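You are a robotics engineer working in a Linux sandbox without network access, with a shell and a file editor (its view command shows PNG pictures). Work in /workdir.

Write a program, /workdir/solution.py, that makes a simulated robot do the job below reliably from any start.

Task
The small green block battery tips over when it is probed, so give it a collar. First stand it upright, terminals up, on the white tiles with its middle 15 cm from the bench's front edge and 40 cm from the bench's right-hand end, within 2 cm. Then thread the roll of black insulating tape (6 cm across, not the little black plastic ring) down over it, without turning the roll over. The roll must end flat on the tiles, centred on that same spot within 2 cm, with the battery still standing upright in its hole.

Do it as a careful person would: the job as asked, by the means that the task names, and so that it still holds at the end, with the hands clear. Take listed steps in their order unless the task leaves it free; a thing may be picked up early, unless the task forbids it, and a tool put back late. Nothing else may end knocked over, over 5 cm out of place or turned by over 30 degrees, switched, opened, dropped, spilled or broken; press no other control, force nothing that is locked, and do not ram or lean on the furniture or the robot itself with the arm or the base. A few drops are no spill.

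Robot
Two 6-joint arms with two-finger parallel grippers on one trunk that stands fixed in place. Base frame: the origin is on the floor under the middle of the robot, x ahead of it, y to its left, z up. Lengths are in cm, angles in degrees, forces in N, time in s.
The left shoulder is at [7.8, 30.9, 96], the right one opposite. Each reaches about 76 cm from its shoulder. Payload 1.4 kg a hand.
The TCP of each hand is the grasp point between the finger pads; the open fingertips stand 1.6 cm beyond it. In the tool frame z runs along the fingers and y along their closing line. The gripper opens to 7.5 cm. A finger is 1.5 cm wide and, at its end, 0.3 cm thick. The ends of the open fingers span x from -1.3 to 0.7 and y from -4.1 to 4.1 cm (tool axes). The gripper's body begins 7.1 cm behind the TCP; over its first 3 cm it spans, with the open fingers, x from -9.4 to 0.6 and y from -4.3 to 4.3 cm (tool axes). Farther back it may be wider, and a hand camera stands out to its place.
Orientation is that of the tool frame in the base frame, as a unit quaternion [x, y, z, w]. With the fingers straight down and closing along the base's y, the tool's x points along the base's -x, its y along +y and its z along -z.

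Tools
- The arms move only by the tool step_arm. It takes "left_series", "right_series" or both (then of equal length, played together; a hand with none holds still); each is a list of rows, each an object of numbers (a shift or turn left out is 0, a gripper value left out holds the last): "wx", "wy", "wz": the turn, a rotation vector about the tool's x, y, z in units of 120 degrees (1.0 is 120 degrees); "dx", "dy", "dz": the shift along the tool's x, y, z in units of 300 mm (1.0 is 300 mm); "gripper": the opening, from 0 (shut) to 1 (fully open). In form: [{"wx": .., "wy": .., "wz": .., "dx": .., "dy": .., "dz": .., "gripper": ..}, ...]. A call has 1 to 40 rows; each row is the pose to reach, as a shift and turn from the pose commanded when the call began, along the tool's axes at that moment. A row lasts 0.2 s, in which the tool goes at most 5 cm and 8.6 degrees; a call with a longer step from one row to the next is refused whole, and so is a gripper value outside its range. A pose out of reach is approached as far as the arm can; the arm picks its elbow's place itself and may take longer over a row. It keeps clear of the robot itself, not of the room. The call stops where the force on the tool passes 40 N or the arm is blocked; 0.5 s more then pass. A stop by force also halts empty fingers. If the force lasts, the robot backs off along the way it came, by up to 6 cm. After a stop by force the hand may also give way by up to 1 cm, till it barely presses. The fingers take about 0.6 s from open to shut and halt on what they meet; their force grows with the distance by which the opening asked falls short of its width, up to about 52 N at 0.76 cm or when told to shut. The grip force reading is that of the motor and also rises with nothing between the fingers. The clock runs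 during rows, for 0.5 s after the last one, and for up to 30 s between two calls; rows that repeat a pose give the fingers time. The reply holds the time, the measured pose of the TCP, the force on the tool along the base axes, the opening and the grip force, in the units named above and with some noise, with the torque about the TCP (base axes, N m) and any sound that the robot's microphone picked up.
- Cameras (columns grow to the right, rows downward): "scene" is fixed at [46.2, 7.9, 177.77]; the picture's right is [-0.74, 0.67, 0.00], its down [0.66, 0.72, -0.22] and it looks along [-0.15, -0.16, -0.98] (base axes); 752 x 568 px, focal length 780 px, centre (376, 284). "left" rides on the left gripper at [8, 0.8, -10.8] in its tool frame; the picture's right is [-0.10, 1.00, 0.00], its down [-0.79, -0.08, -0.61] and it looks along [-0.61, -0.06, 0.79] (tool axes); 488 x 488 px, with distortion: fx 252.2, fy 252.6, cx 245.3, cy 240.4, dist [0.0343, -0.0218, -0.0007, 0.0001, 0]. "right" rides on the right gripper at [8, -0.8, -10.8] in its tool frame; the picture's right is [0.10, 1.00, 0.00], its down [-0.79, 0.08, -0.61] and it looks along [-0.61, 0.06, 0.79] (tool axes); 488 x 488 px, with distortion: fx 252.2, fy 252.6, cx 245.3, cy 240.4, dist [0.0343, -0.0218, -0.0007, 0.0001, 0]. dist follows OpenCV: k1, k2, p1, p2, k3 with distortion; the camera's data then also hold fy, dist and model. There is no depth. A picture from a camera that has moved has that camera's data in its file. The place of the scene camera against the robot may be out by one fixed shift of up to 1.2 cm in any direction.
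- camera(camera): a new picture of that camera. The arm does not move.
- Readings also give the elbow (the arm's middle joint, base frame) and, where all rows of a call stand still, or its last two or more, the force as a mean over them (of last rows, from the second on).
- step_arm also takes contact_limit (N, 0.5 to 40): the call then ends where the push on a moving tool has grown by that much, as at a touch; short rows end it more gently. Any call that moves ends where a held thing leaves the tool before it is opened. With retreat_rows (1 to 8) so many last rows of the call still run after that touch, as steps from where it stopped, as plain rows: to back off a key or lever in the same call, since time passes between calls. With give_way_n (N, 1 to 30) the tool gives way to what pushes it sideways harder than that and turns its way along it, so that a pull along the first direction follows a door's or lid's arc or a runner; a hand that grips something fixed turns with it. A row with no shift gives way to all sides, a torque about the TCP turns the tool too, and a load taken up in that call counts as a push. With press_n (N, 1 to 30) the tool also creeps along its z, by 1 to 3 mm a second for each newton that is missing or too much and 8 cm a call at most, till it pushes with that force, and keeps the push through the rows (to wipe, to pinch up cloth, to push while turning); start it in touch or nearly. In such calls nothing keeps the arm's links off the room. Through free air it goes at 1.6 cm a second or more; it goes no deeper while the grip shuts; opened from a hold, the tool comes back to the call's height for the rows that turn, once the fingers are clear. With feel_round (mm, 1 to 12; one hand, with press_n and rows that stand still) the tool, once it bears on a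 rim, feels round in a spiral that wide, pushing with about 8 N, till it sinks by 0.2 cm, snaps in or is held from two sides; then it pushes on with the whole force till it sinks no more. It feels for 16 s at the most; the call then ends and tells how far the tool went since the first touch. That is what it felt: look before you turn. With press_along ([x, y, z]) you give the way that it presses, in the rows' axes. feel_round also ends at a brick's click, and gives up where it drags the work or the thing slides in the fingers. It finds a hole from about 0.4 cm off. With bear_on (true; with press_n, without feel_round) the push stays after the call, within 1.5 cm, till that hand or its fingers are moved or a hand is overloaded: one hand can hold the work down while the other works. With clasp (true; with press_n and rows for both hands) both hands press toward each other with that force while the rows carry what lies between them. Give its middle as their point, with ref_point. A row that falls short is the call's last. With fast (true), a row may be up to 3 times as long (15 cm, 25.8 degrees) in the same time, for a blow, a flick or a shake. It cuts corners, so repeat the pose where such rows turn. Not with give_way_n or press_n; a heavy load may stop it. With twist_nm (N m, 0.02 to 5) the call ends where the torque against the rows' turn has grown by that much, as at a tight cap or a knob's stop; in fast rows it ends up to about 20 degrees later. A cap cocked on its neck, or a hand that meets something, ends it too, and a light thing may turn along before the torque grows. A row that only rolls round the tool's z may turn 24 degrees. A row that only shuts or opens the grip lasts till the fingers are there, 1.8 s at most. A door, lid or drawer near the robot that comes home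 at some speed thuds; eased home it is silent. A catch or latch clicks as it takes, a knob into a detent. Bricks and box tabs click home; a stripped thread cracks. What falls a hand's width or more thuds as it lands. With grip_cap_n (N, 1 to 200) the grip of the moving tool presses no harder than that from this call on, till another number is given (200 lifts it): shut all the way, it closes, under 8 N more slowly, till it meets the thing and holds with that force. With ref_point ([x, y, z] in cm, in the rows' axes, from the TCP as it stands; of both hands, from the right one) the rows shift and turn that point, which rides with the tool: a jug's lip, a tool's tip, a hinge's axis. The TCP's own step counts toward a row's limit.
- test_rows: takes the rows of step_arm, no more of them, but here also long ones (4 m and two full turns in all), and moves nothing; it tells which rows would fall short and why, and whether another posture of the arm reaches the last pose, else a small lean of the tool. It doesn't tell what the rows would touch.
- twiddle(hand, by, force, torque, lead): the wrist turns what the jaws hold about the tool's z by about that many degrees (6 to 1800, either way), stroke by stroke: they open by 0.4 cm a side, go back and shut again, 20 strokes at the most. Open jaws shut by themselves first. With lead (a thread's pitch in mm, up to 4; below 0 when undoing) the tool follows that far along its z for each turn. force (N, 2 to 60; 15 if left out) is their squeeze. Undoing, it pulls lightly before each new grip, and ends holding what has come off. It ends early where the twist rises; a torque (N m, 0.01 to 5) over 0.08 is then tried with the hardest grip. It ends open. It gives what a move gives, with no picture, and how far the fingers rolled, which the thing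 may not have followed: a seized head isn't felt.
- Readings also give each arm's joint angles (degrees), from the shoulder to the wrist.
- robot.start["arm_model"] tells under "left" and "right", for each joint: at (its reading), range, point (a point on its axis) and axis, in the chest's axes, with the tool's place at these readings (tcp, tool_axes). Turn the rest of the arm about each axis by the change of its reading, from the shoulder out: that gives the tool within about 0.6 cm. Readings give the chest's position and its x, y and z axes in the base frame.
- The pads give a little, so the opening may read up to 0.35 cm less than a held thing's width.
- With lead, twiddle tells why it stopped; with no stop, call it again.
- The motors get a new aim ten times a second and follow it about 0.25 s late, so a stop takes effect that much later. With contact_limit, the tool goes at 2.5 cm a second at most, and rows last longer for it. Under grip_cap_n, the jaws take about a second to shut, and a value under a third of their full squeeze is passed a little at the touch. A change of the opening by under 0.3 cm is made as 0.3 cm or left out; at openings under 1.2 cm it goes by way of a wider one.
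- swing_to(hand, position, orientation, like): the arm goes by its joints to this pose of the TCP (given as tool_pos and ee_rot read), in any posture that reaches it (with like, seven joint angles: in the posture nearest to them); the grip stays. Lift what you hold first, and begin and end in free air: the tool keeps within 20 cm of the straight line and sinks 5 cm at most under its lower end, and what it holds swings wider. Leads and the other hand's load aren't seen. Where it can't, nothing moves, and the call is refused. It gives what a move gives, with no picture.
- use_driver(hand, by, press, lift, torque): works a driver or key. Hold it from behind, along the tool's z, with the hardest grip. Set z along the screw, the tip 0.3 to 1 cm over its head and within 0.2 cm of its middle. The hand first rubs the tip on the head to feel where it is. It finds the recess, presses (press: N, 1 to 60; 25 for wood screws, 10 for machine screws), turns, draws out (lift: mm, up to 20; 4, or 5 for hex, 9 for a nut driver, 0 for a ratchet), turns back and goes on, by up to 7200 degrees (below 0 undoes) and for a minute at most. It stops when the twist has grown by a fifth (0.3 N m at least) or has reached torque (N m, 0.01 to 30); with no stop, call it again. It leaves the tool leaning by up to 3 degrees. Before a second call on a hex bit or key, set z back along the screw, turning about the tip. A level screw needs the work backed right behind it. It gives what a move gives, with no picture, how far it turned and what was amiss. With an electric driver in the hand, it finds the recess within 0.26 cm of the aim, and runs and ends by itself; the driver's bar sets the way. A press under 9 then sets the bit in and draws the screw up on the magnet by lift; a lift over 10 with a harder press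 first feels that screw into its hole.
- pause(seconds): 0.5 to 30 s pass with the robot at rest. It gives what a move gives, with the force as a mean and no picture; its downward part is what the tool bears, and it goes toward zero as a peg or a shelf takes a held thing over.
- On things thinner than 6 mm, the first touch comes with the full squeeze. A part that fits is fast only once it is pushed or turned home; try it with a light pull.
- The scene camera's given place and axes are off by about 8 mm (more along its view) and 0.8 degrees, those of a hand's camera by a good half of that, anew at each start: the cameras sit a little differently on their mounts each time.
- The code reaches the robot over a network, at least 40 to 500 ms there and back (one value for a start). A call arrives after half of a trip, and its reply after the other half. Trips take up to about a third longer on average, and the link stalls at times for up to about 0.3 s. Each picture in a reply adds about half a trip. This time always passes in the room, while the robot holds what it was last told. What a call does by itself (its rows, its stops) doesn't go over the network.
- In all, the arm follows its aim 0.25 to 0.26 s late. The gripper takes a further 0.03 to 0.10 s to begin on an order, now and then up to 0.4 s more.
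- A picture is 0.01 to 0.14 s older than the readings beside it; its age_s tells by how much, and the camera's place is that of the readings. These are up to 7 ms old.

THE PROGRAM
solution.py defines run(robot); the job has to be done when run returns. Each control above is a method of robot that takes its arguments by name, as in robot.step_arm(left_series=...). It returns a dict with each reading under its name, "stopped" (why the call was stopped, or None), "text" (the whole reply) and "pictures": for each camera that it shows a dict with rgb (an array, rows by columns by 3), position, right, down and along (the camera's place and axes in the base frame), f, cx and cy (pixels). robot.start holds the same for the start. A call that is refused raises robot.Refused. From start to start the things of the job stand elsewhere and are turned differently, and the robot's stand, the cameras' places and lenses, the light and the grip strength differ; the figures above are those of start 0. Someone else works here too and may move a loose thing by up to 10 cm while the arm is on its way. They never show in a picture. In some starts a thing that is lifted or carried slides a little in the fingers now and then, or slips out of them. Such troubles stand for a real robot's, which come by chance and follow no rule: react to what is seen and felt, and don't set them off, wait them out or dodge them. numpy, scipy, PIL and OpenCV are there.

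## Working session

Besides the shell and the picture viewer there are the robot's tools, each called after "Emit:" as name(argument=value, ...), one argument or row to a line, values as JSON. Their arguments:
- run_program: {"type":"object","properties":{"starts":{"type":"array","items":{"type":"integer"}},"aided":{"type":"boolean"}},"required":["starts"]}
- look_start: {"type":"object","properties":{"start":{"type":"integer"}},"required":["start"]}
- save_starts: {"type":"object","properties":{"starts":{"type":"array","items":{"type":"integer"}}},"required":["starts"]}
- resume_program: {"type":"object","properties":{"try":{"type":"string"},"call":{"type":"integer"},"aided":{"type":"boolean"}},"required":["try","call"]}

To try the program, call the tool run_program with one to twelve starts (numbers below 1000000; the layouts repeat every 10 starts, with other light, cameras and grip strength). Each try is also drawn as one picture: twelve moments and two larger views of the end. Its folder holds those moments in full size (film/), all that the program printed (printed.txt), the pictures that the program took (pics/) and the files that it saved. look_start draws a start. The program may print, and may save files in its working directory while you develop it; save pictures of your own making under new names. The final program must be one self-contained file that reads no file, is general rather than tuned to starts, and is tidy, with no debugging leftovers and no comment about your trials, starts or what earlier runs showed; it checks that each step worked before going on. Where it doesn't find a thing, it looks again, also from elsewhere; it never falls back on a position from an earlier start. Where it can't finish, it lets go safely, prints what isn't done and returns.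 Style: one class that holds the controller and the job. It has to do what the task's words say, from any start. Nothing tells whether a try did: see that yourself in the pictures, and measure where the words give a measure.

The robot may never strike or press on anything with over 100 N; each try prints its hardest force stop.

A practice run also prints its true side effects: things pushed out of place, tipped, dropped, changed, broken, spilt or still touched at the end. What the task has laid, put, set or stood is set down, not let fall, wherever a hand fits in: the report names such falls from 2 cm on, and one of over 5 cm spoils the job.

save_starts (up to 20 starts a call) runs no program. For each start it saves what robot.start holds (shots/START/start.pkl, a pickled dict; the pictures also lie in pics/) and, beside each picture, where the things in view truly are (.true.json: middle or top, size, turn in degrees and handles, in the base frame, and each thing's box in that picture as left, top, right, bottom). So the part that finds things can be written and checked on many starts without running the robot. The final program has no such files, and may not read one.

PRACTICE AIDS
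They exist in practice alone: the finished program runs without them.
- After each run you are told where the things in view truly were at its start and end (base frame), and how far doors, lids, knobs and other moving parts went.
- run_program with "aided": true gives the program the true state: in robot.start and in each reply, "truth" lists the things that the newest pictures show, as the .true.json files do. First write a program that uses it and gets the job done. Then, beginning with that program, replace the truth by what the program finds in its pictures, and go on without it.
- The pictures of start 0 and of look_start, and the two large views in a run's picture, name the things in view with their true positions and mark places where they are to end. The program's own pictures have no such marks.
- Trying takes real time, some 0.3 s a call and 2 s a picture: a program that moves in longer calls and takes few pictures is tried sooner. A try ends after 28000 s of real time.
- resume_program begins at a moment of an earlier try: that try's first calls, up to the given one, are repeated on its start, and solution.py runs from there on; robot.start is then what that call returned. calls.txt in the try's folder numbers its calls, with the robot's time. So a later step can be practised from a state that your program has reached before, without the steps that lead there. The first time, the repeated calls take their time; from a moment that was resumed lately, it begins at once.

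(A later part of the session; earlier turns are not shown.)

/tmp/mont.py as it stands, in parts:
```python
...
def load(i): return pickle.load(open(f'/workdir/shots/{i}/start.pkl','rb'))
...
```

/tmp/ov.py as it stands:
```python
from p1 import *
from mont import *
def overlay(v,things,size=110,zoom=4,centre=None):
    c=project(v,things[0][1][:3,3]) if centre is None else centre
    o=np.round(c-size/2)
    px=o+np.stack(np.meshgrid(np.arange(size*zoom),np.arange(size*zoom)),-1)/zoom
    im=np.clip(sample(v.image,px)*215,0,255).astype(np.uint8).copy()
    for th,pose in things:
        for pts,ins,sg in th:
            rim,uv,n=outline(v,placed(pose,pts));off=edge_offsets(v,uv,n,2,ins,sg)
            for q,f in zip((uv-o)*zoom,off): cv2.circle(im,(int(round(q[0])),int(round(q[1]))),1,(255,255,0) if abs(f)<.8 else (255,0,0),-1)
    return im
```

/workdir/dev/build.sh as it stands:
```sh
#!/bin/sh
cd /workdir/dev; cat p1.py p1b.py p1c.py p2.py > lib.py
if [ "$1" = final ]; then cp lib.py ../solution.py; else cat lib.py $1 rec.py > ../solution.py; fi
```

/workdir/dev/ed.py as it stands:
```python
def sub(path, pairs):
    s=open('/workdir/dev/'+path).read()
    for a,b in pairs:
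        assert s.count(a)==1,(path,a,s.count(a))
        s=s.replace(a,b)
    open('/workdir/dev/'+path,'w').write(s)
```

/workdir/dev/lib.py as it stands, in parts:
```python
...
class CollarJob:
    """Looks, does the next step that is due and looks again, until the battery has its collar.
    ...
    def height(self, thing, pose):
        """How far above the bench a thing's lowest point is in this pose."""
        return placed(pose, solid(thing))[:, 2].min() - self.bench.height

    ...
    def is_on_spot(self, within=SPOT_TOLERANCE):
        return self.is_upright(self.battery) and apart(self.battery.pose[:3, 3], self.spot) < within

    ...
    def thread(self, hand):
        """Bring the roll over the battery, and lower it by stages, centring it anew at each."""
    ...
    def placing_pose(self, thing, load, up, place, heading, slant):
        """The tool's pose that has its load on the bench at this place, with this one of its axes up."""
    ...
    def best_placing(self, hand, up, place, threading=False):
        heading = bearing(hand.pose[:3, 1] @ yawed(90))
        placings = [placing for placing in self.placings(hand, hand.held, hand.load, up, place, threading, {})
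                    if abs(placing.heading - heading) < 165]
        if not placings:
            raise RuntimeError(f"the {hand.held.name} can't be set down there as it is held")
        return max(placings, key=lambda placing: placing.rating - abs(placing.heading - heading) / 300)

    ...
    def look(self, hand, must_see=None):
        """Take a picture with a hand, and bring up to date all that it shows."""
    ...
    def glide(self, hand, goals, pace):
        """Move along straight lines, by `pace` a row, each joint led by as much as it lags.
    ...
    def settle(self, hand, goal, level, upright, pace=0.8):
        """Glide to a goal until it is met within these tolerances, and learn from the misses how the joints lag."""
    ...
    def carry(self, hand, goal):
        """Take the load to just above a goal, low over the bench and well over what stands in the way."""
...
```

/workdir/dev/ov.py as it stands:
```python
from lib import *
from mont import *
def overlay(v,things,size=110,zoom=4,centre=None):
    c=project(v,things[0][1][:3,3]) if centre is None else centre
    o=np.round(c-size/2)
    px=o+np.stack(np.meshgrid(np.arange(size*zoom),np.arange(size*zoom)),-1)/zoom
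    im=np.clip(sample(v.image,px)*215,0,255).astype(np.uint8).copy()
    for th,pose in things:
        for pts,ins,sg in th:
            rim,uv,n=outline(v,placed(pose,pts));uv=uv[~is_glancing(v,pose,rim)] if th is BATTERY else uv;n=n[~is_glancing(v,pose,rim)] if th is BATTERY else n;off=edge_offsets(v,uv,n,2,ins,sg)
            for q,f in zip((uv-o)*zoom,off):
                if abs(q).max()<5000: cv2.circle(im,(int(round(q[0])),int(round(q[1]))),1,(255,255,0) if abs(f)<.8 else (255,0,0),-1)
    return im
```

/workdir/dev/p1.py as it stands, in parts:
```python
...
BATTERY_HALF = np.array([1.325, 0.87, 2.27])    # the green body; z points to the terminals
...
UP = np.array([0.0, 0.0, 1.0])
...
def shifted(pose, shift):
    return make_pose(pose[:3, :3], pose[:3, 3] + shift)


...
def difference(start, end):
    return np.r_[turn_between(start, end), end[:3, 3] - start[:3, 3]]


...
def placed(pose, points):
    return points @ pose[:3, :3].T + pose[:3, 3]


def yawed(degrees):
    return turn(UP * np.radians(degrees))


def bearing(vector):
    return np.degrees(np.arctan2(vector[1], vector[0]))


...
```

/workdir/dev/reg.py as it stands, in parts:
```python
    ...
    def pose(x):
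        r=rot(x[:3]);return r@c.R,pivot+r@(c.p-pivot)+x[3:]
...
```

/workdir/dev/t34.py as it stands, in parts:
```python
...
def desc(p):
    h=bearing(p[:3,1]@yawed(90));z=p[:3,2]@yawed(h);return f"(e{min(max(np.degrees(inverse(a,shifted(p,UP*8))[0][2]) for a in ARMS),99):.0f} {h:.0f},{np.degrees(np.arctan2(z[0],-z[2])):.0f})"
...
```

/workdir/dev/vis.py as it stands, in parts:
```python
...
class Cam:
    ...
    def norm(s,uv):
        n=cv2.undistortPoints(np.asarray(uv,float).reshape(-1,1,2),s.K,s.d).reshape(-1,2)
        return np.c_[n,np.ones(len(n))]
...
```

```bash
cd /workdir/dev; cat > ex3.py <<'E'


# ---- practice only: repeated descents with different aims ----
def _thread(self, hand):
    rng = np.random.default_rng(int(abs(np.sum(self.robot.start['left_tool_pos']) * 1000)))
    st = {'bias': 0.0}
    def foot():
        if not self.is_on_spot():
            raise RuntimeError("the battery no longer stands on its spot")
        return placed(self.battery.pose, -BATTERY_HALF * UP)
    def goal_at(height):
        return shifted(self.placing_pose(self.roll, hand.load, UP, foot() + st['bias'] * out, heading, 0), UP * height)
    def centre_at(height, tolerance):
        for _ in range(4):
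            self.settle(hand, goal_at(height), 0.7 * tolerance, 0.2, pace=0.3)
            self.look(hand)
            miss = difference(hand.pose, goal_at(height))
            if np.hypot(*miss[3:5]) < tolerance and abs(miss[5]) < 0.3:
                return
    heading = self.best_placing(hand, UP, foot(), threading=True).heading
    out = yawed(heading)[:, 0]
    A = yawed(heading).T[:2]
    top = 2 * BATTERY_HALF[2]
    self.carry(hand, goal_at(top + 1.3))
    self.look(hand)
    rel = lambda: A @ ((hand.pose @ hand.load)[:3, 3] - self.battery.pose[:3, 3])
    for bias in rng.permutation([0.06, 0, 0, -0.06, -0.06, -0.12, -0.12, -0.18]):
        st['bias'] = bias
        centre_at(top + 1.2, 0.25)
        centre_at(top + 0.4, 0.09)
        a, b0 = rel(), self.battery.pose[:3, 3].copy()
        self.glide(hand, [goal_at(top - 0.8)], 0.3)
        self.look(hand)
        foot()
        ok = self.height(self.roll, hand.pose @ hand.load) < top - 0.4
        b = rel(); moved = A @ (self.battery.pose[:3, 3] - b0)
        ang = (bearing(self.battery.pose[:3, 0]) - heading + 90) % 180 - 90
        open('desc.txt', 'a').write(f"{bias} {int(ok)} {a[0]:.2f} {a[1]:.2f} {b[0]:.2f} {b[1]:.2f} {moved[0]:.2f} {moved[1]:.2f} {ang:.0f}\n")
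        st['bias'] = 0
        self.glide(hand, [goal_at(top + 0.6), shifted(goal_at(top + 1.6), np.r_[rng.uniform(-.3, .3, 2), 0])], 0.3)
        self.glide(hand, [goal_at(top + 1.3)], 0.3)
        self.look(hand)
    CollarJob.thread = _real
    self.thread(hand)
_real = CollarJob.thread
CollarJob.thread = _thread
E
cat dbg.py ex3.py > mis_tmp.py; ./build.sh mis_tmp.py
```

```text
(no output)
```

Emit:
run_program(
  starts=[1049,219,429,519,490,470,466,1059],
  aided=true,
)

```text
start 1049: the program ran to its end; ended at 327 s after 173 calls; force stops 0; side effects: none; picture: runs/031_start1049/film.png
truly, at the start (base frame, cm): green block battery middle [45.2, 32.5, 82.0], turned 127.0 degrees; insulating tape middle [44.2, 9.0, 80.5], turned 102.0 degrees; black plastic ring middle [51.6, 36.5, 80.0], turned -90.0 degrees; black test probe middle [63.3, 10.1, 80.2], turned 91.0 degrees
truly, at the end (base frame, cm): green block battery middle [49.5, 1.0, 82.0], turned 149.0 degrees; insulating tape middle [49.7, 1.1, 80.5], turned 101.0 degrees; black plastic ring middle [51.6, 36.5, 80.0], turned -90.0 degrees; black test lead middle [63.8, -20.8, 79.9]
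truly, parts that move: multimeter range dial turns from -120 (shut) to 80 (open) degrees: 0 at the start, 0 to 0 on the way, 0 at the end; multimeter zero knob turns from -90 (shut) to 90 (open) degrees: -60 at the start, -60 to -60 on the way, -60 at the end
Done: the battery stands on its spot, with the roll flat around it.

start 219: the program ran to its end; ended at 395 s after 179 calls; force stops 0; side effects: none; picture: runs/031_start219/film.png
truly, at the start (base frame, cm): green block battery middle [45.2, 32.5, 82.0], turned 127.0 degrees; insulating tape middle [44.2, 9.0, 80.5], turned 102.0 degrees; black plastic ring middle [51.6, 36.5, 80.0], turned -90.0 degrees; black test probe middle [63.3, 10.1, 80.2], turned 91.0 degrees
truly, at the end (base frame, cm): green block battery middle [49.6, 0.9, 82.0], turned 135.0 degrees; insulating tape middle [49.6, 0.9, 80.5], turned 103.0 degrees; black test lead middle [63.8, -20.8, 79.9]
truly, parts that move: multimeter range dial turns from -120 (shut) to 80 (open) degrees: 0 at the start, 0 to 0 on the way, 0 at the end; multimeter zero knob turns from -90 (shut) to 90 (open) degrees: -60 at the start, -60 to -60 on the way, -60 at the end; desoldering pump plunger slides from 0 (shut) to 85 (open) mm: -0 at the start, -0 to -0 on the way, -0 at the end
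Setback: the corner of the bench is not to be seen.
Done: the battery stands on its spot, with the roll flat around it.

start 429: the program ran to its end; ended at 305 s after 177 calls; force stops 0; side effects: none; picture: runs/031_start429/film.png
truly, at the start (base frame, cm): green block battery middle [45.2, 32.5, 82.0], turned 127.0 degrees; tiled bench top [78.8, 35.5, 79.6], turned -90.0 degrees; insulating tape middle [44.2, 9.0, 80.5], turned 102.0 degrees; black plastic ring middle [51.6, 36.5, 80.0], turned -90.0 degrees; black test probe middle [63.3, 10.1, 80.2], turned 91.0 degrees
truly, at the end (base frame, cm): green block battery middle [49.5, 1.1, 82.0], turned 135.0 degrees; tiled bench top [78.8, 35.5, 79.6], turned -90.0 degrees; insulating tape middle [49.6, 1.0, 80.5], turned 105.0 degrees; black plastic ring middle [51.6, 36.5, 80.0], turned -90.0 degrees; black test lead middle [63.8, -20.8, 79.9]
truly, parts that move: multimeter range dial turns from -120 (shut) to 80 (open) degrees: 0 at the start, 0 to 0 on the way, 0 at the end
Setback: the roll of tape is no longer as it was.
Done: the battery stands on its spot, with the roll flat around it.

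start 519: the program ran to its end; ended at 317 s after 183 calls; force stops 0; side effects: none; picture: runs/031_start519/film.png
truly, at the start (base frame, cm): green block battery middle [45.2, 32.5, 82.0], turned 127.0 degrees; tiled bench top [78.8, 35.5, 79.6], turned -90.0 degrees; insulating tape middle [44.2, 9.0, 80.5], turned 102.0 degrees; black plastic ring middle [51.6, 36.5, 80.0], turned -90.0 degrees; black test probe middle [63.3, 10.1, 80.2], turned 91.0 degrees
truly, at the end (base frame, cm): green block battery middle [49.6, 0.8, 82.0], turned 134.0 degrees; tiled bench top [78.8, 35.5, 79.6], turned -90.0 degrees; insulating tape middle [49.8, 1.0, 80.5], turned 98.0 degrees; black plastic ring middle [51.6, 36.5, 80.0], turned -90.0 degrees; black test lead middle [63.8, -20.8, 79.9]
truly, parts that move: multimeter range dial turns from -120 (shut) to 80 (open) degrees: 0 at the start, 0 to 0 on the way, 0 at the end; multimeter zero knob turns from -90 (shut) to 90 (open) degrees: -60 at the start, -60 to -60 on the way, -60 at the end
Setback: the roll of tape is no longer as it was.
Done: the battery stands on its spot, with the roll flat around it.

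start 490: the program ran to its end; ended at 347 s after 185 calls; force stops 0; side effects: none; picture: runs/031_start490/film.png
truly, at the start (base frame, cm): green block battery middle [45.4, 1.9, 82.0], turned 59.0 degrees; tiled bench top [83.8, 35.5, 79.6], turned -90.0 degrees; insulating tape middle [43.2, -19.6, 80.5], turned -95.0 degrees; black plastic ring middle [56.6, 7.4, 80.0], turned -90.0 degrees; black test lead middle [68.8, -20.8, 79.9]
truly, at the end (base frame, cm): green block battery middle [55.3, 1.3, 82.0], turned 57.0 degrees; tiled bench top [83.8, 35.5, 79.6], turned -90.0 degrees; insulating tape middle [55.4, 1.5, 80.5], turned -95.0 degrees; black plastic ring middle [56.6, 7.4, 80.0], turned -90.0 degrees
truly, parts that move: multimeter range dial turns from -120 (shut) to 80 (open) degrees: 0 at the start, 0 to 0 on the way, 0 at the end; multimeter zero knob turns from -90 (shut) to 90 (open) degrees: -60 at the start, -60 to -60 on the way, -60 at the end
Done: the battery stands on its spot, with the roll flat around it.

start 470: the program ran to its end; ended at 379 s after 174 calls; force stops 0; side effects: none; picture: runs/031_start470/film.png
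truly, at the start (base frame, cm): green block battery middle [45.4, 1.9, 82.0], turned 59.0 degrees; tiled bench top [83.8, 35.5, 79.6], turned -90.0 degrees; insulating tape middle [43.2, -19.6, 80.5], turned -95.0 degrees; black test lead middle [68.8, -20.8, 79.9]; blue test lead middle [71.5, -21.3, 79.9]; black plastic ring middle [56.6, 7.4, 80.0], turned -90.0 degrees
truly, at the end (base frame, cm): green block battery middle [54.5, 0.7, 82.0], turned 59.0 degrees; tiled bench top [83.8, 35.5, 79.6], turned -90.0 degrees; insulating tape middle [54.6, 0.7, 80.5], turned -95.0 degrees
truly, parts that move: multimeter range dial turns from -120 (shut) to 80 (open) degrees: 0 at the start, 0 to 0 on the way, 0 at the end; multimeter zero knob turns from -90 (shut) to 90 (open) degrees: -60 at the start, -60 to -60 on the way, -60 at the end
Done: the battery stands on its spot, with the roll flat around it.

start 466: the program ran to its end; ended at 331 s after 190 calls; force stops 0; side effects: none; picture: runs/031_start466/film.png
truly, at the start (base frame, cm): green block battery middle [45.4, 27.3, 82.0], turned -85.0 degrees; tiled bench top [78.8, 30.5, 79.6], turned -90.0 degrees; insulating tape middle [41.7, 9.0, 80.5], turned 104.0 degrees; black plastic ring middle [51.6, 31.7, 80.0], turned -90.0 degrees; black test probe middle [63.3, 5.1, 80.2], turned 91.0 degrees
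truly, at the end (base frame, cm): green block battery middle [49.5, -4.1, 82.0], turned -106.0 degrees; tiled bench top [78.8, 30.5, 79.6], turned -90.0 degrees; insulating tape middle [49.6, -4.0, 80.5], turned 105.0 degrees; black plastic ring middle [51.6, 31.7, 80.0], turned -90.0 degrees; black test lead middle [63.8, -25.8, 79.9]; blue test lead middle [66.5, -26.3, 79.9]
truly, parts that move: multimeter range dial turns from -120 (shut) to 80 (open) degrees: 0 at the start, 0 to 0 on the way, 0 at the end; multimeter zero knob turns from -90 (shut) to 90 (open) degrees: -60 at the start, -60 to -60 on the way, -60 at the end
Done: the battery stands on its spot, with the roll flat around it.

start 1059: the program ran to its end; ended at 368 s after 209 calls; force stops 0; side effects: none; picture: runs/031_start1059/film.png
truly, at the start (base frame, cm): green block battery middle [45.2, 32.5, 82.0], turned 127.0 degrees; insulating tape middle [44.2, 9.0, 80.5], turned 102.0 degrees; black plastic ring middle [51.6, 36.5, 80.0], turned -90.0 degrees; black test probe middle [63.3, 10.1, 80.2], turned 91.0 degrees
truly, at the end (base frame, cm): green block battery middle [49.3, 1.0, 82.0], turned 134.0 degrees; insulating tape middle [49.5, 1.1, 80.5], turned 135.0 degrees; black plastic ring middle [51.6, 36.5, 80.0], turned -90.0 degrees; black test lead middle [63.8, -20.8, 79.9]
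truly, parts that move: multimeter range dial turns from -120 (shut) to 80 (open) degrees: 0 at the start, 0 to 0 on the way, 0 at the end; multimeter zero knob turns from -90 (shut) to 90 (open) degrees: -60 at the start, -60 to -60 on the way, -60 at the end
Setback: the roll of tape is no longer as it was.
Setback: the roll of tape has slipped out of the fingers.
Done: the battery stands on its spot, with the roll flat around it.
```

```bash
cd /workdir/dev; python - <<'E'
import numpy as np,glob
np.set_printoptions(precision=2,suppress=True,linewidth=200)
R=[]
for f in sorted(glob.glob('/workdir/runs/031_*/desc.txt')):
    a=np.loadtxt(f,ndmin=2);R.append(a);print(f[18:27],a[0,8],[(r[0],r[2],r[4]) for r in a.tolist() if not r[1]])
R=np.vstack(R)
for b in sorted(set(R[:,0])):
    S=R[R[:,0]==b];print(b,len(S),'caught',int((S[:,1]==0).sum()),'start',S[:,2].mean().round(2),'end(ok)',np.sort(S[S[:,1]==1,4]),'bat moved max',abs(S[:,6:8]).max())
E
head -5 ../runs/031_start219/trace.txt | cut -c1-200; head -5 ../runs/009_start219/trace.txt | cut -c1-200
```

```text
start1049 -0.0 [(0.0, -0.04, 0.2), (0.06, 0.07, 0.15)]
start1059 -15.0 [(0.0, 0.05, 0.24)]
start219/ -14.0 [(0.06, 0.12, 0.21), (-0.12, -0.17, 0.2)]
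start429/ -14.0 []
start466/ -75.0 []
start470/ 31.0 [(0.0, -0.01, 0.42), (0.06, 0.08, 0.47)]
start490/ 29.0 [(0.06, 0.08, 0.3), (0.0, 0.03, 0.33), (-0.12, -0.14, 0.25)]
start519/ -14.0 [(0.0, 0.02, 0.23), (0.0, 0.02, 0.19)]
-0.18 8 caught 0 start -0.19 end(ok) [-0.22 -0.22 -0.2  -0.16 -0.15 -0.14 -0.12 -0.1 ] bat moved max 0.11
-0.12 16 caught 2 start -0.11 end(ok) [-0.25 -0.25 -0.23 -0.21 -0.2  -0.19 -0.17 -0.14 -0.11 -0.08 -0.05 -0.01 -0.01  0.  ] bat moved max 0.52
-0.06 16 caught 0 start -0.06 end(ok) [-0.17 -0.15 -0.13 -0.13 -0.09 -0.08 -0.07 -0.07 -0.06 -0.02  0.02  0.04  0.04  0.04  0.05  0.09] bat moved max 0.06
0.0 16 caught 6 start -0.0 end(ok) [-0.14 -0.13 -0.1  -0.04 -0.04 -0.03  0.    0.02  0.04  0.1 ] bat moved max 0.06
0.06 8 caught 4 start 0.07 end(ok) [0.03 0.07 0.14 0.16] bat moved max 0.46
[30] find_bench None {'height': np.float64(79.5), 'joints': array([15. , 10.2]), 'corner': array([ 34.8, -39.2])}
[42] find_bench [49.7  0.9 79.5] {'height': np.float64(79.5), 'joints': array([15. , 10.3]), 'corner': array([ 34.7, -39.1])}
[47] look l n4 d0.16/0.5 B [-4.58 31.59  2.26] t0 y127 R [-5.57  8.14  0.95] t0 y0
[49] settle miss [-0.05  0.07 -0.05] 0.3
[50] look l n3 d0.08/0.1 B [-4.58 31.58  2.25] t0 y127 R [-5.57  8.21  0.95] t0 y0
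[7] find_bench [49.7  0.9 79.5] {'height': np.float64(79.5), 'joints': array([15. , 10.3]), 'corner': array([ 34.7, -39.1])}
[10] look l n4 d0.16/0.5 B [-4.59 31.61  2.26] t0 y127 R [-5.57  8.09  0.96] t0 y-0
[12] settle miss [-0.07  0.09 -0.05] 0.3
[13] look l n4 d0.06/0.1 B [-4.59 31.6   2.26] t0 y127 R [-5.57  8.09  0.96] t0 y-0
[14] settle miss [ 0.06  0.06 -0.05] 0.2
```

```bash
cd /workdir/dev; awk '$2==0 || $7>0.1 || $7<-0.1 || $8>0.1 || $8<-0.1 {print FILENAME, FNR": "$0}' ../runs/031_*/desc.txt | cut -c18-; cat replay.py | head -60; cat t21.py | head -40
```

```text
1049/desc.txt 5: 0.0 0 -0.04 0.04 0.20 0.03 0.01 0.01 0
1049/desc.txt 6: 0.06 0 0.07 0.05 0.15 0.06 0.03 -0.02 -0
1059/desc.txt 1: 0.0 0 0.05 -0.00 0.24 -0.01 -0.00 0.01 -15
219/desc.txt 4: 0.06 0 0.12 0.07 0.21 -0.02 0.01 -0.00 -15
219/desc.txt 8: -0.12 0 -0.17 -0.07 0.20 -0.21 0.52 0.02 -14
470/desc.txt 1: -0.18 1 -0.15 -0.03 -0.16 0.01 -0.11 0.06 31
470/desc.txt 4: -0.12 1 -0.28 0.05 -0.11 0.05 -0.13 0.11 30
470/desc.txt 5: 0.0 0 -0.01 -0.07 0.42 -0.00 -0.05 0.06 29
470/desc.txt 8: 0.06 0 0.08 0.07 0.47 0.03 0.12 0.00 29
490/desc.txt 5: 0.06 0 0.08 0.05 0.30 0.03 0.46 0.01 30
490/desc.txt 6: 0.0 0 0.03 -0.05 0.33 -0.05 -0.02 0.03 30
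490/desc.txt 7: -0.12 0 -0.14 0.03 0.25 -0.06 0.04 0.03 30
519/desc.txt 4: 0.0 0 0.02 -0.09 0.23 0.01 -0.02 -0.02 -15
519/desc.txt 5: 0.0 0 0.02 -0.01 0.19 -0.02 0.05 0.00 -15
"""replay.py RUN [first last [cols]] : feeds recorded replies to the run's own code or (NEW=1) the present code; draws looks."""
import sys,pickle,os
from ov import *
import lib
np.set_printoptions(precision=2,suppress=True,linewidth=200)
class Refused(Exception): pass
class End(BaseException): pass
class Fake:
    Refused=Refused
    def __init__(s,L,last=10**9): s.L=L;s.start=L[0][2];s.log=[0];s.last=last
    def __getattr__(s,n):
        def g(**k):
            i=len(s.log)
            if i>=len(s.L) or i>s.last: raise End()
            if n=='pause' and s.L[i][0]!=n: return s.L[i-1][2]
            if s.L[i][0]!=n or (n=='camera' and s.L[i][1]!=k): print('diverged at',i,n,s.L[i][0]);raise End()
            s.log.append(0)
            if 'refused' in s.L[i][2]: raise Refused(s.L[i][2]['refused'])
            return s.L[i][2]
        return g
def replay(run,last=10**9,hook=None):
    L=pickle.load(open(f'/workdir/runs/{run}/log.pkl','rb'));r=Fake(L,last);j=CollarJob(r);look=j.look
    def lk(h,**k):
        v=look(h,**k)
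        if hook: hook(j,len(r.log),h,v)
        return v
    j.look=lk
    try: j.run()
    except End: pass
    return j,L
def things(j):
    out=[]
    for t in (j.battery,j.roll):
        for h in j.hands.values():
            if h.held is t: out.append((t.parts,h.pose@h.load))
        if t.pose is not None: out.append((t.parts,t.pose))
    return out
if __name__=='__main__':
    a,b=int(sys.argv[2]),int(sys.argv[3]);ims=[]
    def hook(j,i,h,v):
        if a<=i<=b:
            im=overlay(v,things(j),int(os.environ.get('S',300)),int(os.environ.get('Z',2)),np.array([250,int(os.environ.get('S',300))/2]))
            im=cv2.resize(im,(450,450),interpolation=cv2.INTER_AREA);cv2.putText(im,str(i),(5,25),0,.8,(255,0,255),2);ims.append(im)
    replay(sys.argv[1],b,hook)
    save('m_a.png',montage(ims,4))
# in-hand fits from the logs, following the recorded calls (no control)
from replay import *
import time
def follow(run,hook,last=10**9):
    L=pickle.load(open(f'/workdir/runs/{run}/log.pkl','rb'));r=Fake(L);j=CollarJob(r)
    j.find_bench(np.zeros(2));i=len(r.log)
    while i<min(len(L),last):
        n,k,q=L[i]
        if 'refused' in q: i+=1;continue
        h=j.hands[k.get('hand') or k.get('camera') or ('left' if 'left_series' in k else 'right')]
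        if n=='camera':
            r.log=[0]*i;v=j.look(h);hook(j,i,h,v)
        else:
            g=[x['gripper'] for x in k.get(h.name+'_series',[]) if 'gripper' in x]
            if g and g[-1]==0:
                t=min([t for t in (j.battery,j.roll) if t.pose is not None],key=lambda t:apart(t.pose[:3,3],h.pose[:3,3]))
                h.load=np.linalg.inv(h.pose)@t.pose;h.load[1,3]=0;j.forget(t);h.held=t
            elif g and h.held:
                h.held.pose=rested(h.held,h.pose@h.load,j.bench.height);h.held=None
            try: j.check(h,q)
            except RuntimeError as e: print(i,e)
        i+=1
    return j
if __name__=='__main__':
    ims=[]
    def hook(j,i,h,v):
        if h.held is j.battery and len(ims)<lim:
            cam=seen_from(v,h.mount,free=beside_fingers(seen_from(v,h.mount),h.gap));f=fit(BATTERY,[cam],h.load,spread(.01,.001),(2,))
            im=overlay(v,things(j)[:1],150,2,np.array([250,225]));P=h.pose@h.load
            cv2.putText(im,f'{i} s{f.support:.2f} c{f.conflict:.2f} t{tilt(P[:3,2]):.1f} h{j.height(j.battery,P):.2f}',(5,290),0,.55,(255,0,255),2);ims.append(im)
    for s,last,lim in ((3,26,4),(5,25,7),(4,33,12),(1,31,15),(6,31,18)):
        follow(f'007_start{s}',hook,last)
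    save('m_a.png',montage(ims,6))
```

```bash
cd /workdir/dev; cat > t58.py <<'E'
import re,pickle,sys
import numpy as np
np.set_printoptions(precision=2,suppress=True,linewidth=200)
d='/workdir/runs/'+sys.argv[1]
T=open(d+'/trace.txt').read().splitlines();L=pickle.load(open(d+'/log.pkl','rb'))
prev=None;rows=[]
for l in T:
    m=re.match(r'\[(\d+)\] look (.) .* B \[(.*?)\] t\d+ y(-?\d+) R held',l)
    if m:
        i=int(m[1])-1;b=np.array(m[3].split(),float);h='left' if m[2]=='l' else 'right'
        tr={t['name'][0]:(t['centre'],t['tilt']) for t in L[i][2].get('truth') or [] if t['name'] in('green block battery','insulating tape')}
        k=max(j for j in range(i) if L[j][0]=='step_arm')
        rows.append((l[:l.index(' in[')],tr,L[k][2][h+'_contact_force'],L[k][2][h+'_joint angles'],prev is not None and np.linalg.norm(b-prev)>0.3));prev=b
for n,r in enumerate(rows):
    if any(x[4] for x in rows[max(n-1,0):n+3]): print(*r[:4])
E
python t58.py 031_start219; echo; python t58.py 031_start490
```

```text
[150] look l n4 d0.02/0.0 B [-0.21  0.04  2.27] t0 y135 R held [-0.24  0.13  6.63] t0.1 {'g': ([49.6, 1.0, 82.0], 0), 'i': ([49.5, 1.0, 86.2], 0)} [6.1, -3.2, 0.0] [33.7, 48.8, 0.0, 58.9, 50.3, 90.6, 5.9]
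[153] look l n4 d0.02/0.0 B [-0.2   0.04  2.27] t0 y135 R held [-0.39  0.06  5.93] t0.1 {'g': ([49.6, 1.0, 82.0], 0), 'i': ([49.4, 1.0, 85.5], 0)} [5.3, -3.1, -0.5] [33.8, 48.7, 0.0, 60.7, 48.5, 90.6, 6.0]
[155] look l n3 d0.12/0.1 B [ 0.26 -0.21  2.27] t0 y136 R held [ 0.33 -0.5   5.31] t2.3 {'g': ([50.0, 0.7, 82.3], 12), 'i': ([50.1, 0.4, 84.9], 2)} [1.1, -1.0, 2.8] [33.5, 48.8, 0.0, 62.7, 44.2, 90.4, 6.1]
[158] look l n4 d0.08/0.1 B [-0.19  0.02  2.27] t0 y135 R held [ 0.14 -0.12  6.68] t0.3 {'g': ([49.6, 0.9, 82.0], 0), 'i': ([49.9, 0.8, 86.2], 0)} [-7.9, 4.5, -2.1] [33.5, 50.6, 0.0, 55.8, 51.9, 90.6, 5.8]
[160] look l n4 d0.15/0.2 B [-0.18  0.02  2.27] t0 y136 R held [-0.38  0.1   6.47] t0.2 {'g': ([49.6, 0.9, 82.0], 0), 'i': ([49.4, 1.0, 86.0], 0)} [2.1, -0.5, -1.6] [33.7, 48.8, 0.0, 59.2, 50.1, 90.4, 6.1]

[113] look r n3 d0.08/0.1 B [-0.3  -0.11  2.27] t0 y60 R held [-0.35  0.03  6.73] t0.2 {'g': ([54.6, 0.8, 82.0], 0), 'i': ([54.7, 1.0, 86.2], 1)} [-0.8, 0.5, 1.3] [33.5, 46.5, 0.0, 67.9, 27.1, 91.7, 3.8]
[116] look r n2 d0.04/0.0 B [-0.31 -0.11  2.27] t0 y59 R held [-0.26 -0.02  6.03] t0.2 {'g': ([54.6, 0.8, 82.0], 0), 'i': ([54.8, 1.0, 85.5], 0)} [-0.4, 0.0, 0.6] [33.2, 47.1, 0.0, 68.4, 26.1, 91.9, 3.8]
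[118] look r n3 d0.06/0.1 B [0.09 0.13 2.28] t0 y60 R held [0.33 0.3  5.63] t2.0 {'g': ([55.1, 1.1, 82.0], 0), 'i': ([55.4, 1.3, 85.1], 2)} [3.8, 3.8, 4.4] [33.1, 47.4, 0.0, 69.9, 22.4, 91.8, 3.7]
[121] look r n2 d0.05/0.1 B [0.08 0.12 2.28] t0 y60 R held [-0.01  0.18  6.72] t0.2 {'g': ([55.1, 1.1, 82.0], 0), 'i': ([55.2, 1.2, 86.1], 0)} [-0.3, -0.1, 1.0] [33.5, 47.4, 0.0, 66.5, 27.3, 92.0, 3.8]
```

```bash
cd /workdir/dev; python - <<'E'
from ed import sub
sub('ex3.py',[("for bias in rng.permutation([0.06, 0, 0, -0.06, -0.06, -0.12, -0.12, -0.18]):","for bias, pace, deep in rng.permutation([(-0.05, 0.3, 0.8), (-0.05, 0.12, 0.55), (0, 0.12, 0.55)] * 4):"),
("[goal_at(top - 0.8)], 0.3)","[goal_at(top - deep)], pace)"),
("ok = self.height(self.roll, hand.pose @ hand.load) < top - 0.4","h = self.height(self.roll, hand.pose @ hand.load) - top; ok = h < -deep / 2\n        tl = [t['tilt'] for t in self.robot.log[-1][2].get('truth') or [] if t['name'] == 'green block battery'] + [-1]"),
("{ang:.0f}\\n","{ang:.0f} {pace} {h:.2f} {tl[0]}\\n")])
E
cat dbg.py ex3.py > mis_tmp.py; ./build.sh mis_tmp.py; cat rec.py | head -30
```

```text
# ---- development recorder ----
import pickle as _pickle
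class _Rec:
    def __init__(s, robot):
        s._r = robot; s.start = robot.start; s.Refused = robot.Refused
        s.log = [('start', {}, robot.start)]
    def __getattr__(s, n):
        f = getattr(s._r, n)
        def g(**k):
            try: r = f(**k)
            except s.Refused as e:
                s.log.append((n, k, {'refused': str(e), 'pictures': {}})); raise
            s.log.append((n, k, r)); return r
        return g
_run = run
def run(robot):
    r = _Rec(robot)
    try:
        _run(r)
    finally:
        _pickle.dump(r.log, open('log.pkl', 'wb'))
```

Emit:
run_program(
  starts=[1049,219,519,490,470,1059,930,934],
  aided=true,
)

```text
start 1049: the program ran to its end; ended at 474 s after 248 calls; force stops 0; side effects: none; picture: runs/032_start1049/film.png
truly, at the start (base frame, cm): green block battery middle [45.2, 32.5, 82.0], turned 127.0 degrees; insulating tape middle [44.2, 9.0, 80.5], turned 102.0 degrees; black plastic ring middle [51.6, 36.5, 80.0], turned -90.0 degrees; black test probe middle [63.3, 10.1, 80.2], turned 91.0 degrees
truly, at the end (base frame, cm): green block battery middle [49.4, 1.0, 82.0], turned 149.0 degrees; tiled bench top [78.8, 35.5, 79.6], turned -90.0 degrees; insulating tape middle [49.5, 1.1, 80.5], turned 103.0 degrees; black plastic ring middle [51.6, 36.5, 80.0], turned -90.0 degrees; black test lead middle [63.8, -20.8, 79.9]
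truly, parts that move: multimeter range dial turns from -120 (shut) to 80 (open) degrees: 0 at the start, 0 to 0 on the way, 0 at the end; multimeter zero knob turns from -90 (shut) to 90 (open) degrees: -60 at the start, -60 to -60 on the way, -60 at the end
Done: the battery stands on its spot, with the roll flat around it.

start 219: the program ran to its end; ended at 545 s after 243 calls; force stops 0; side effects: none; picture: runs/032_start219/film.png
truly, at the start (base frame, cm): green block battery middle [45.2, 32.5, 82.0], turned 127.0 degrees; insulating tape middle [44.2, 9.0, 80.5], turned 102.0 degrees; black plastic ring middle [51.6, 36.5, 80.0], turned -90.0 degrees; black test probe middle [63.3, 10.1, 80.2], turned 91.0 degrees
truly, at the end (base frame, cm): green block battery middle [49.5, 1.1, 82.0], turned 133.0 degrees; insulating tape middle [49.4, 1.0, 80.5], turned 103.0 degrees; black test lead middle [63.8, -20.8, 79.9]
truly, parts that move: multimeter range dial turns from -120 (shut) to 80 (open) degrees: 0 at the start, 0 to 0 on the way, 0 at the end; multimeter zero knob turns from -90 (shut) to 90 (open) degrees: -60 at the start, -60 to -60 on the way, -60 at the end; desoldering pump plunger slides from 0 (shut) to 85 (open) mm: -0 at the start, -0 to -0 on the way, -0 at the end
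Setback: the corner of the bench is not to be seen.
Done: the battery stands on its spot, with the roll flat around it.

start 519: the program ran to its end; ended at 408 s after 224 calls; force stops 0; side effects: none; picture: runs/032_start519/film.png
truly, at the start (base frame, cm): green block battery middle [45.2, 32.5, 82.0], turned 127.0 degrees; tiled bench top [78.8, 35.5, 79.6], turned -90.0 degrees; insulating tape middle [44.2, 9.0, 80.5], turned 102.0 degrees; black plastic ring middle [51.6, 36.5, 80.0], turned -90.0 degrees; black test probe middle [63.3, 10.1, 80.2], turned 91.0 degrees
truly, at the end (base frame, cm): green block battery middle [49.5, 0.9, 82.0], turned 135.0 degrees; tiled bench top [78.8, 35.5, 79.6], turned -90.0 degrees; insulating tape middle [49.6, 0.8, 80.5], turned 105.0 degrees; black plastic ring middle [51.6, 36.5, 80.0], turned -90.0 degrees; black test lead middle [63.8, -20.8, 79.9]
truly, parts that move: multimeter range dial turns from -120 (shut) to 80 (open) degrees: 0 at the start, 0 to 0 on the way, 0 at the end; multimeter zero knob turns from -90 (shut) to 90 (open) degrees: -60 at the start, -60 to -60 on the way, -60 at the end
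Done: the battery stands on its spot, with the roll flat around it.

start 490: the program ran to its end; ended at 850 s after 434 calls; force stops 0; side effects: none; picture: runs/032_start490/film.png
truly, at the start (base frame, cm): green block battery middle [45.4, 1.9, 82.0], turned 59.0 degrees; tiled bench top [83.8, 35.5, 79.6], turned -90.0 degrees; insulating tape middle [43.2, -19.6, 80.5], turned -95.0 degrees; black plastic ring middle [56.6, 7.4, 80.0], turned -90.0 degrees; black test lead middle [68.8, -20.8, 79.9]
truly, at the end (base frame, cm): green block battery middle [54.3, 0.6, 82.0], turned 59.0 degrees; tiled bench top [83.8, 35.5, 79.6], turned -90.0 degrees; insulating tape middle [54.4, 0.7, 80.5], turned -105.0 degrees; black plastic ring middle [56.6, 7.4, 80.0], turned -90.0 degrees
truly, parts that move: multimeter range dial turns from -120 (shut) to 80 (open) degrees: 0 at the start, 0 to 0 on the way, 0 at the end; multimeter zero knob turns from -90 (shut) to 90 (open) degrees: -60 at the start, -60 to -60 on the way, -60 at the end
Setback: the battery slid in the fingers as it was lifted.
Setback: the battery no longer stands on its spot.
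Done: the battery stands on its spot, with the roll flat around it.

start 470: the program ran to its end; ended at 664 s after 300 calls; force stops 0; side effects: none; picture: runs/032_start470/film.png
truly, at the start (base frame, cm): green block battery middle [45.4, 1.9, 82.0], turned 59.0 degrees; tiled bench top [83.8, 35.5, 79.6], turned -90.0 degrees; insulating tape middle [43.2, -19.6, 80.5], turned -95.0 degrees; black test lead middle [68.8, -20.8, 79.9]; blue test lead middle [71.5, -21.3, 79.9]; black plastic ring middle [56.6, 7.4, 80.0], turned -90.0 degrees
truly, at the end (base frame, cm): green block battery middle [54.8, 0.9, 82.0], turned 60.0 degrees; tiled bench top [83.8, 35.5, 79.6], turned -90.0 degrees; insulating tape middle [54.7, 1.0, 80.5], turned -96.0 degrees
truly, parts that move: multimeter range dial turns from -120 (shut) to 80 (open) degrees: 0 at the start, 0 to 0 on the way, 0 at the end; multimeter zero knob turns from -90 (shut) to 90 (open) degrees: -60 at the start, -60 to -60 on the way, -60 at the end
Setback: the roll does not go over the battery.
Done: the battery stands on its spot, with the roll flat around it.

start 1059: the program ran to its end; ended at 386 s after 214 calls; force stops 0; side effects: none; picture: runs/032_start1059/film.png
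truly, at the start (base frame, cm): green block battery middle [45.2, 32.5, 82.0], turned 127.0 degrees; insulating tape middle [44.2, 9.0, 80.5], turned 102.0 degrees; black plastic ring middle [51.6, 36.5, 80.0], turned -90.0 degrees; black test probe middle [63.3, 10.1, 80.2], turned 91.0 degrees
truly, at the end (base frame, cm): green block battery middle [49.7, 0.9, 82.0], turned 134.0 degrees; insulating tape middle [49.8, 0.7, 80.5], turned 100.0 degrees; black plastic ring middle [51.6, 36.5, 80.0], turned -90.0 degrees; black test lead middle [63.8, -20.8, 79.9]
truly, parts that move: multimeter range dial turns from -120 (shut) to 80 (open) degrees: 0 at the start, 0 to 0 on the way, 0 at the end; multimeter zero knob turns from -90 (shut) to 90 (open) degrees: -60 at the start, -60 to -60 on the way, -60 at the end
Setback: the roll of tape is no longer as it was.
Done: the battery stands on its spot, with the roll flat around it.

start 930: the program ran to its end; ended at 839 s after 406 calls; force stops 0; side effects: none; picture: runs/032_start930/film.png
truly, at the start (base frame, cm): green block battery middle [45.4, 1.9, 82.0], turned 59.0 degrees; tiled bench top [83.8, 35.5, 79.6], turned -90.0 degrees; insulating tape middle [43.2, -19.6, 80.5], turned -95.0 degrees; black plastic ring middle [56.6, 7.4, 80.0], turned -90.0 degrees; black test lead middle [68.8, -20.8, 79.9]
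truly, at the end (base frame, cm): green block battery middle [54.7, 1.0, 82.0], turned 47.0 degrees; tiled bench top [83.8, 35.5, 79.6], turned -90.0 degrees; insulating tape middle [54.7, 1.1, 80.5], turned -101.0 degrees
truly, parts that move: multimeter range dial turns from -120 (shut) to 80 (open) degrees: 0 at the start, 0 to 0 on the way, 0 at the end; multimeter zero knob turns from -90 (shut) to 90 (open) degrees: -60 at the start, -60 to -60 on the way, -60 at the end; desoldering pump plunger slides from 0 (shut) to 85 (open) mm: -0 at the start, -0 to -0 on the way, -0 at the end; red long-nose pliers handle turns from 0 (shut) to 18 (open) degrees: 18 at the start, 18 to 18 on the way, 18 at the end
Setback: the battery no longer stands on its spot.
Done: the battery stands on its spot, with the roll flat around it.

start 934: the program ran to its end; ended at 422 s after 217 calls; force stops 0; side effects: none; picture: runs/032_start934/film.png
truly, at the start (base frame, cm): green block battery middle [51.9, 15.5, 82.0], turned -53.0 degrees; insulating tape middle [46.6, -4.1, 80.5], turned -75.0 degrees; black plastic ring middle [56.6, 22.6, 80.0], turned -90.0 degrees
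truly, at the end (base frame, cm): green block battery middle [54.7, -9.0, 82.0], turned -60.0 degrees; insulating tape middle [54.8, -9.1, 80.5], turned -75.0 degrees; black plastic ring middle [56.6, 22.6, 80.0], turned -90.0 degrees
truly, parts that move: multimeter range dial turns from -120 (shut) to 80 (open) degrees: 0 at the start, 0 to 0 on the way, 0 at the end
Done: the battery stands on its spot, with the roll flat around it.
```

```bash
cd /workdir/dev; cat > t59.py <<'E'
import numpy as np,glob,sys
np.set_printoptions(precision=2,suppress=True,linewidth=200)
R=[]
for f in sorted(sum([glob.glob(f'/workdir/runs/{p}_*/desc.txt') for p in sys.argv[1:]],[])):
    a=np.loadtxt(f,ndmin=2);R.append(a);print(f[18:27],len(a),'ang',a[0,8],[(r[0],r[9],r[2],r[4],r[6],r[11]) for r in a.tolist() if not r[1] or r[11]>0 or abs(r[6])>0.15])
R=np.vstack(R)
for b,p in sorted(set(zip(R[:,0],R[:,9]))):
    S=R[(R[:,0]==b)&(R[:,9]==p)];O=S[S[:,1]==1];print(b,p,len(S),'caught',int((S[:,1]==0).sum()),'drift',(O[:,4:6]-O[:,2:4]).mean(0),(O[:,4:6]-O[:,2:4]).std(0),'h ok',O[:,10].min(),O[:,10].max(),'h caught',S[S[:,1]==0,10])
E
python t59.py 032
for s in 490 930; do echo $s; grep -n -B4 -A3 "B None R held" ../runs/032_start$s/trace.txt | cut -c1-130 | head -14; done
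```

```text
start1049 12 ang -0.0 [(-0.05, 0.12, -0.0, 0.21, 0.02, 0.0), (-0.05, 0.12, -0.08, 0.25, 0.01, 0.0), (-0.05, 0.3, 0.04, 0.25, 0.01, 0.0), (0.0, 0.12, -0.06, 0.18, -0.01, 0.0)]
start1059 12 ang 1.0 [(-0.05, 0.12, -0.12, 0.07, -0.01, 0.0)]
start219/ 12 ang -15.0 []
start470/ 12 ang 31.0 [(-0.05, 0.3, -0.08, 0.27, 0.14, 0.0), (0.0, 0.12, -0.02, 0.35, -0.01, 0.0), (-0.05, 0.12, -0.03, 0.22, 0.11, 0.0), (-0.05, 0.3, -0.03, 0.19, 0.17, 0.0), (-0.05, 0.12, -0.06, 0.4, -0.02, 0.0), (0.0, 0.12, 0.07, 0.14, 0.08, 0.0)]
start490/ 22 ang 29.0 [(-0.05, 0.12, -0.06, 0.13, 0.3, 0.0), (-0.05, 0.12, -0.01, 0.17, 0.12, 0.0), (0.0, 0.12, 0.05, 0.45, 0.23, 0.0), (-0.05, 0.12, -0.1, 0.13, 0.26, 0.0), (0.0, 0.12, 0.04, 0.33, 0.26, 0.0), (-0.05, 0.3, -0.09, 0.3, 0.1, 0.0), (-0.05, 0.3, -0.06, 0.24, 0.36, 0.0), (0.0, 0.12, 0.01, 0.28, 0.02, 0.0), (-0.05, 0.3, -0.12, 0.12, 0.01, 0.0), (0.0, 0.12, 0.04, 0.2, 0.01, 0.0)]
start519/ 12 ang -15.0 [(-0.05, 0.12, -0.1, 0.17, 0.01, 0.0)]
start930/ 21 ang 30.0 [(-0.05, 0.3, -0.04, 0.27, 0.03, 0.0), (0.0, 0.12, 0.05, 0.21, 0.16, 0.0), (-0.05, 0.3, -0.1, 0.11, 0.39, 0.0), (0.0, 0.12, 0.01, 0.47, 0.05, 0.0), (-0.05, 0.12, -0.03, 0.07, 0.47, 0.0), (-0.05, 0.3, -0.03, 0.38, 0.03, 0.0), (-0.05, 0.12, -0.09, 0.16, 0.16, 0.0), (0.0, 0.12, -0.01, 0.12, 0.51, 0.0), (0.0, 0.12, 0.04, 0.17, 0.05, 0.0)]
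start934/ 12 ang 90.0 [(0.0, 0.12, -0.03, 0.15, 0.02, 1.0)]
-0.05 0.12 39 caught 11 drift [-0.03  0.03] [0.09 0.09] h ok -0.68 -0.3 h caught [-0.05 -0.02 -0.19  0.1   0.19  0.13  0.16  0.21 -0.16  0.16  0.19]
-0.05 0.3 39 caught 9 drift [0.01 0.  ] [0.08 0.09] h ok -1.22 -0.41 h caught [-0.04  0.08  0.18  0.31  0.34 -0.39  0.09  0.13  0.23]
0.0 0.12 37 caught 12 drift [-0.02 -0.01] [0.06 0.09] h ok -0.78 -0.29 h caught [-0.02  0.12  0.19  0.16  0.28 -0.06 -0.06  0.11  0.16  0.24 -0.04 -0.06]
490
930
```

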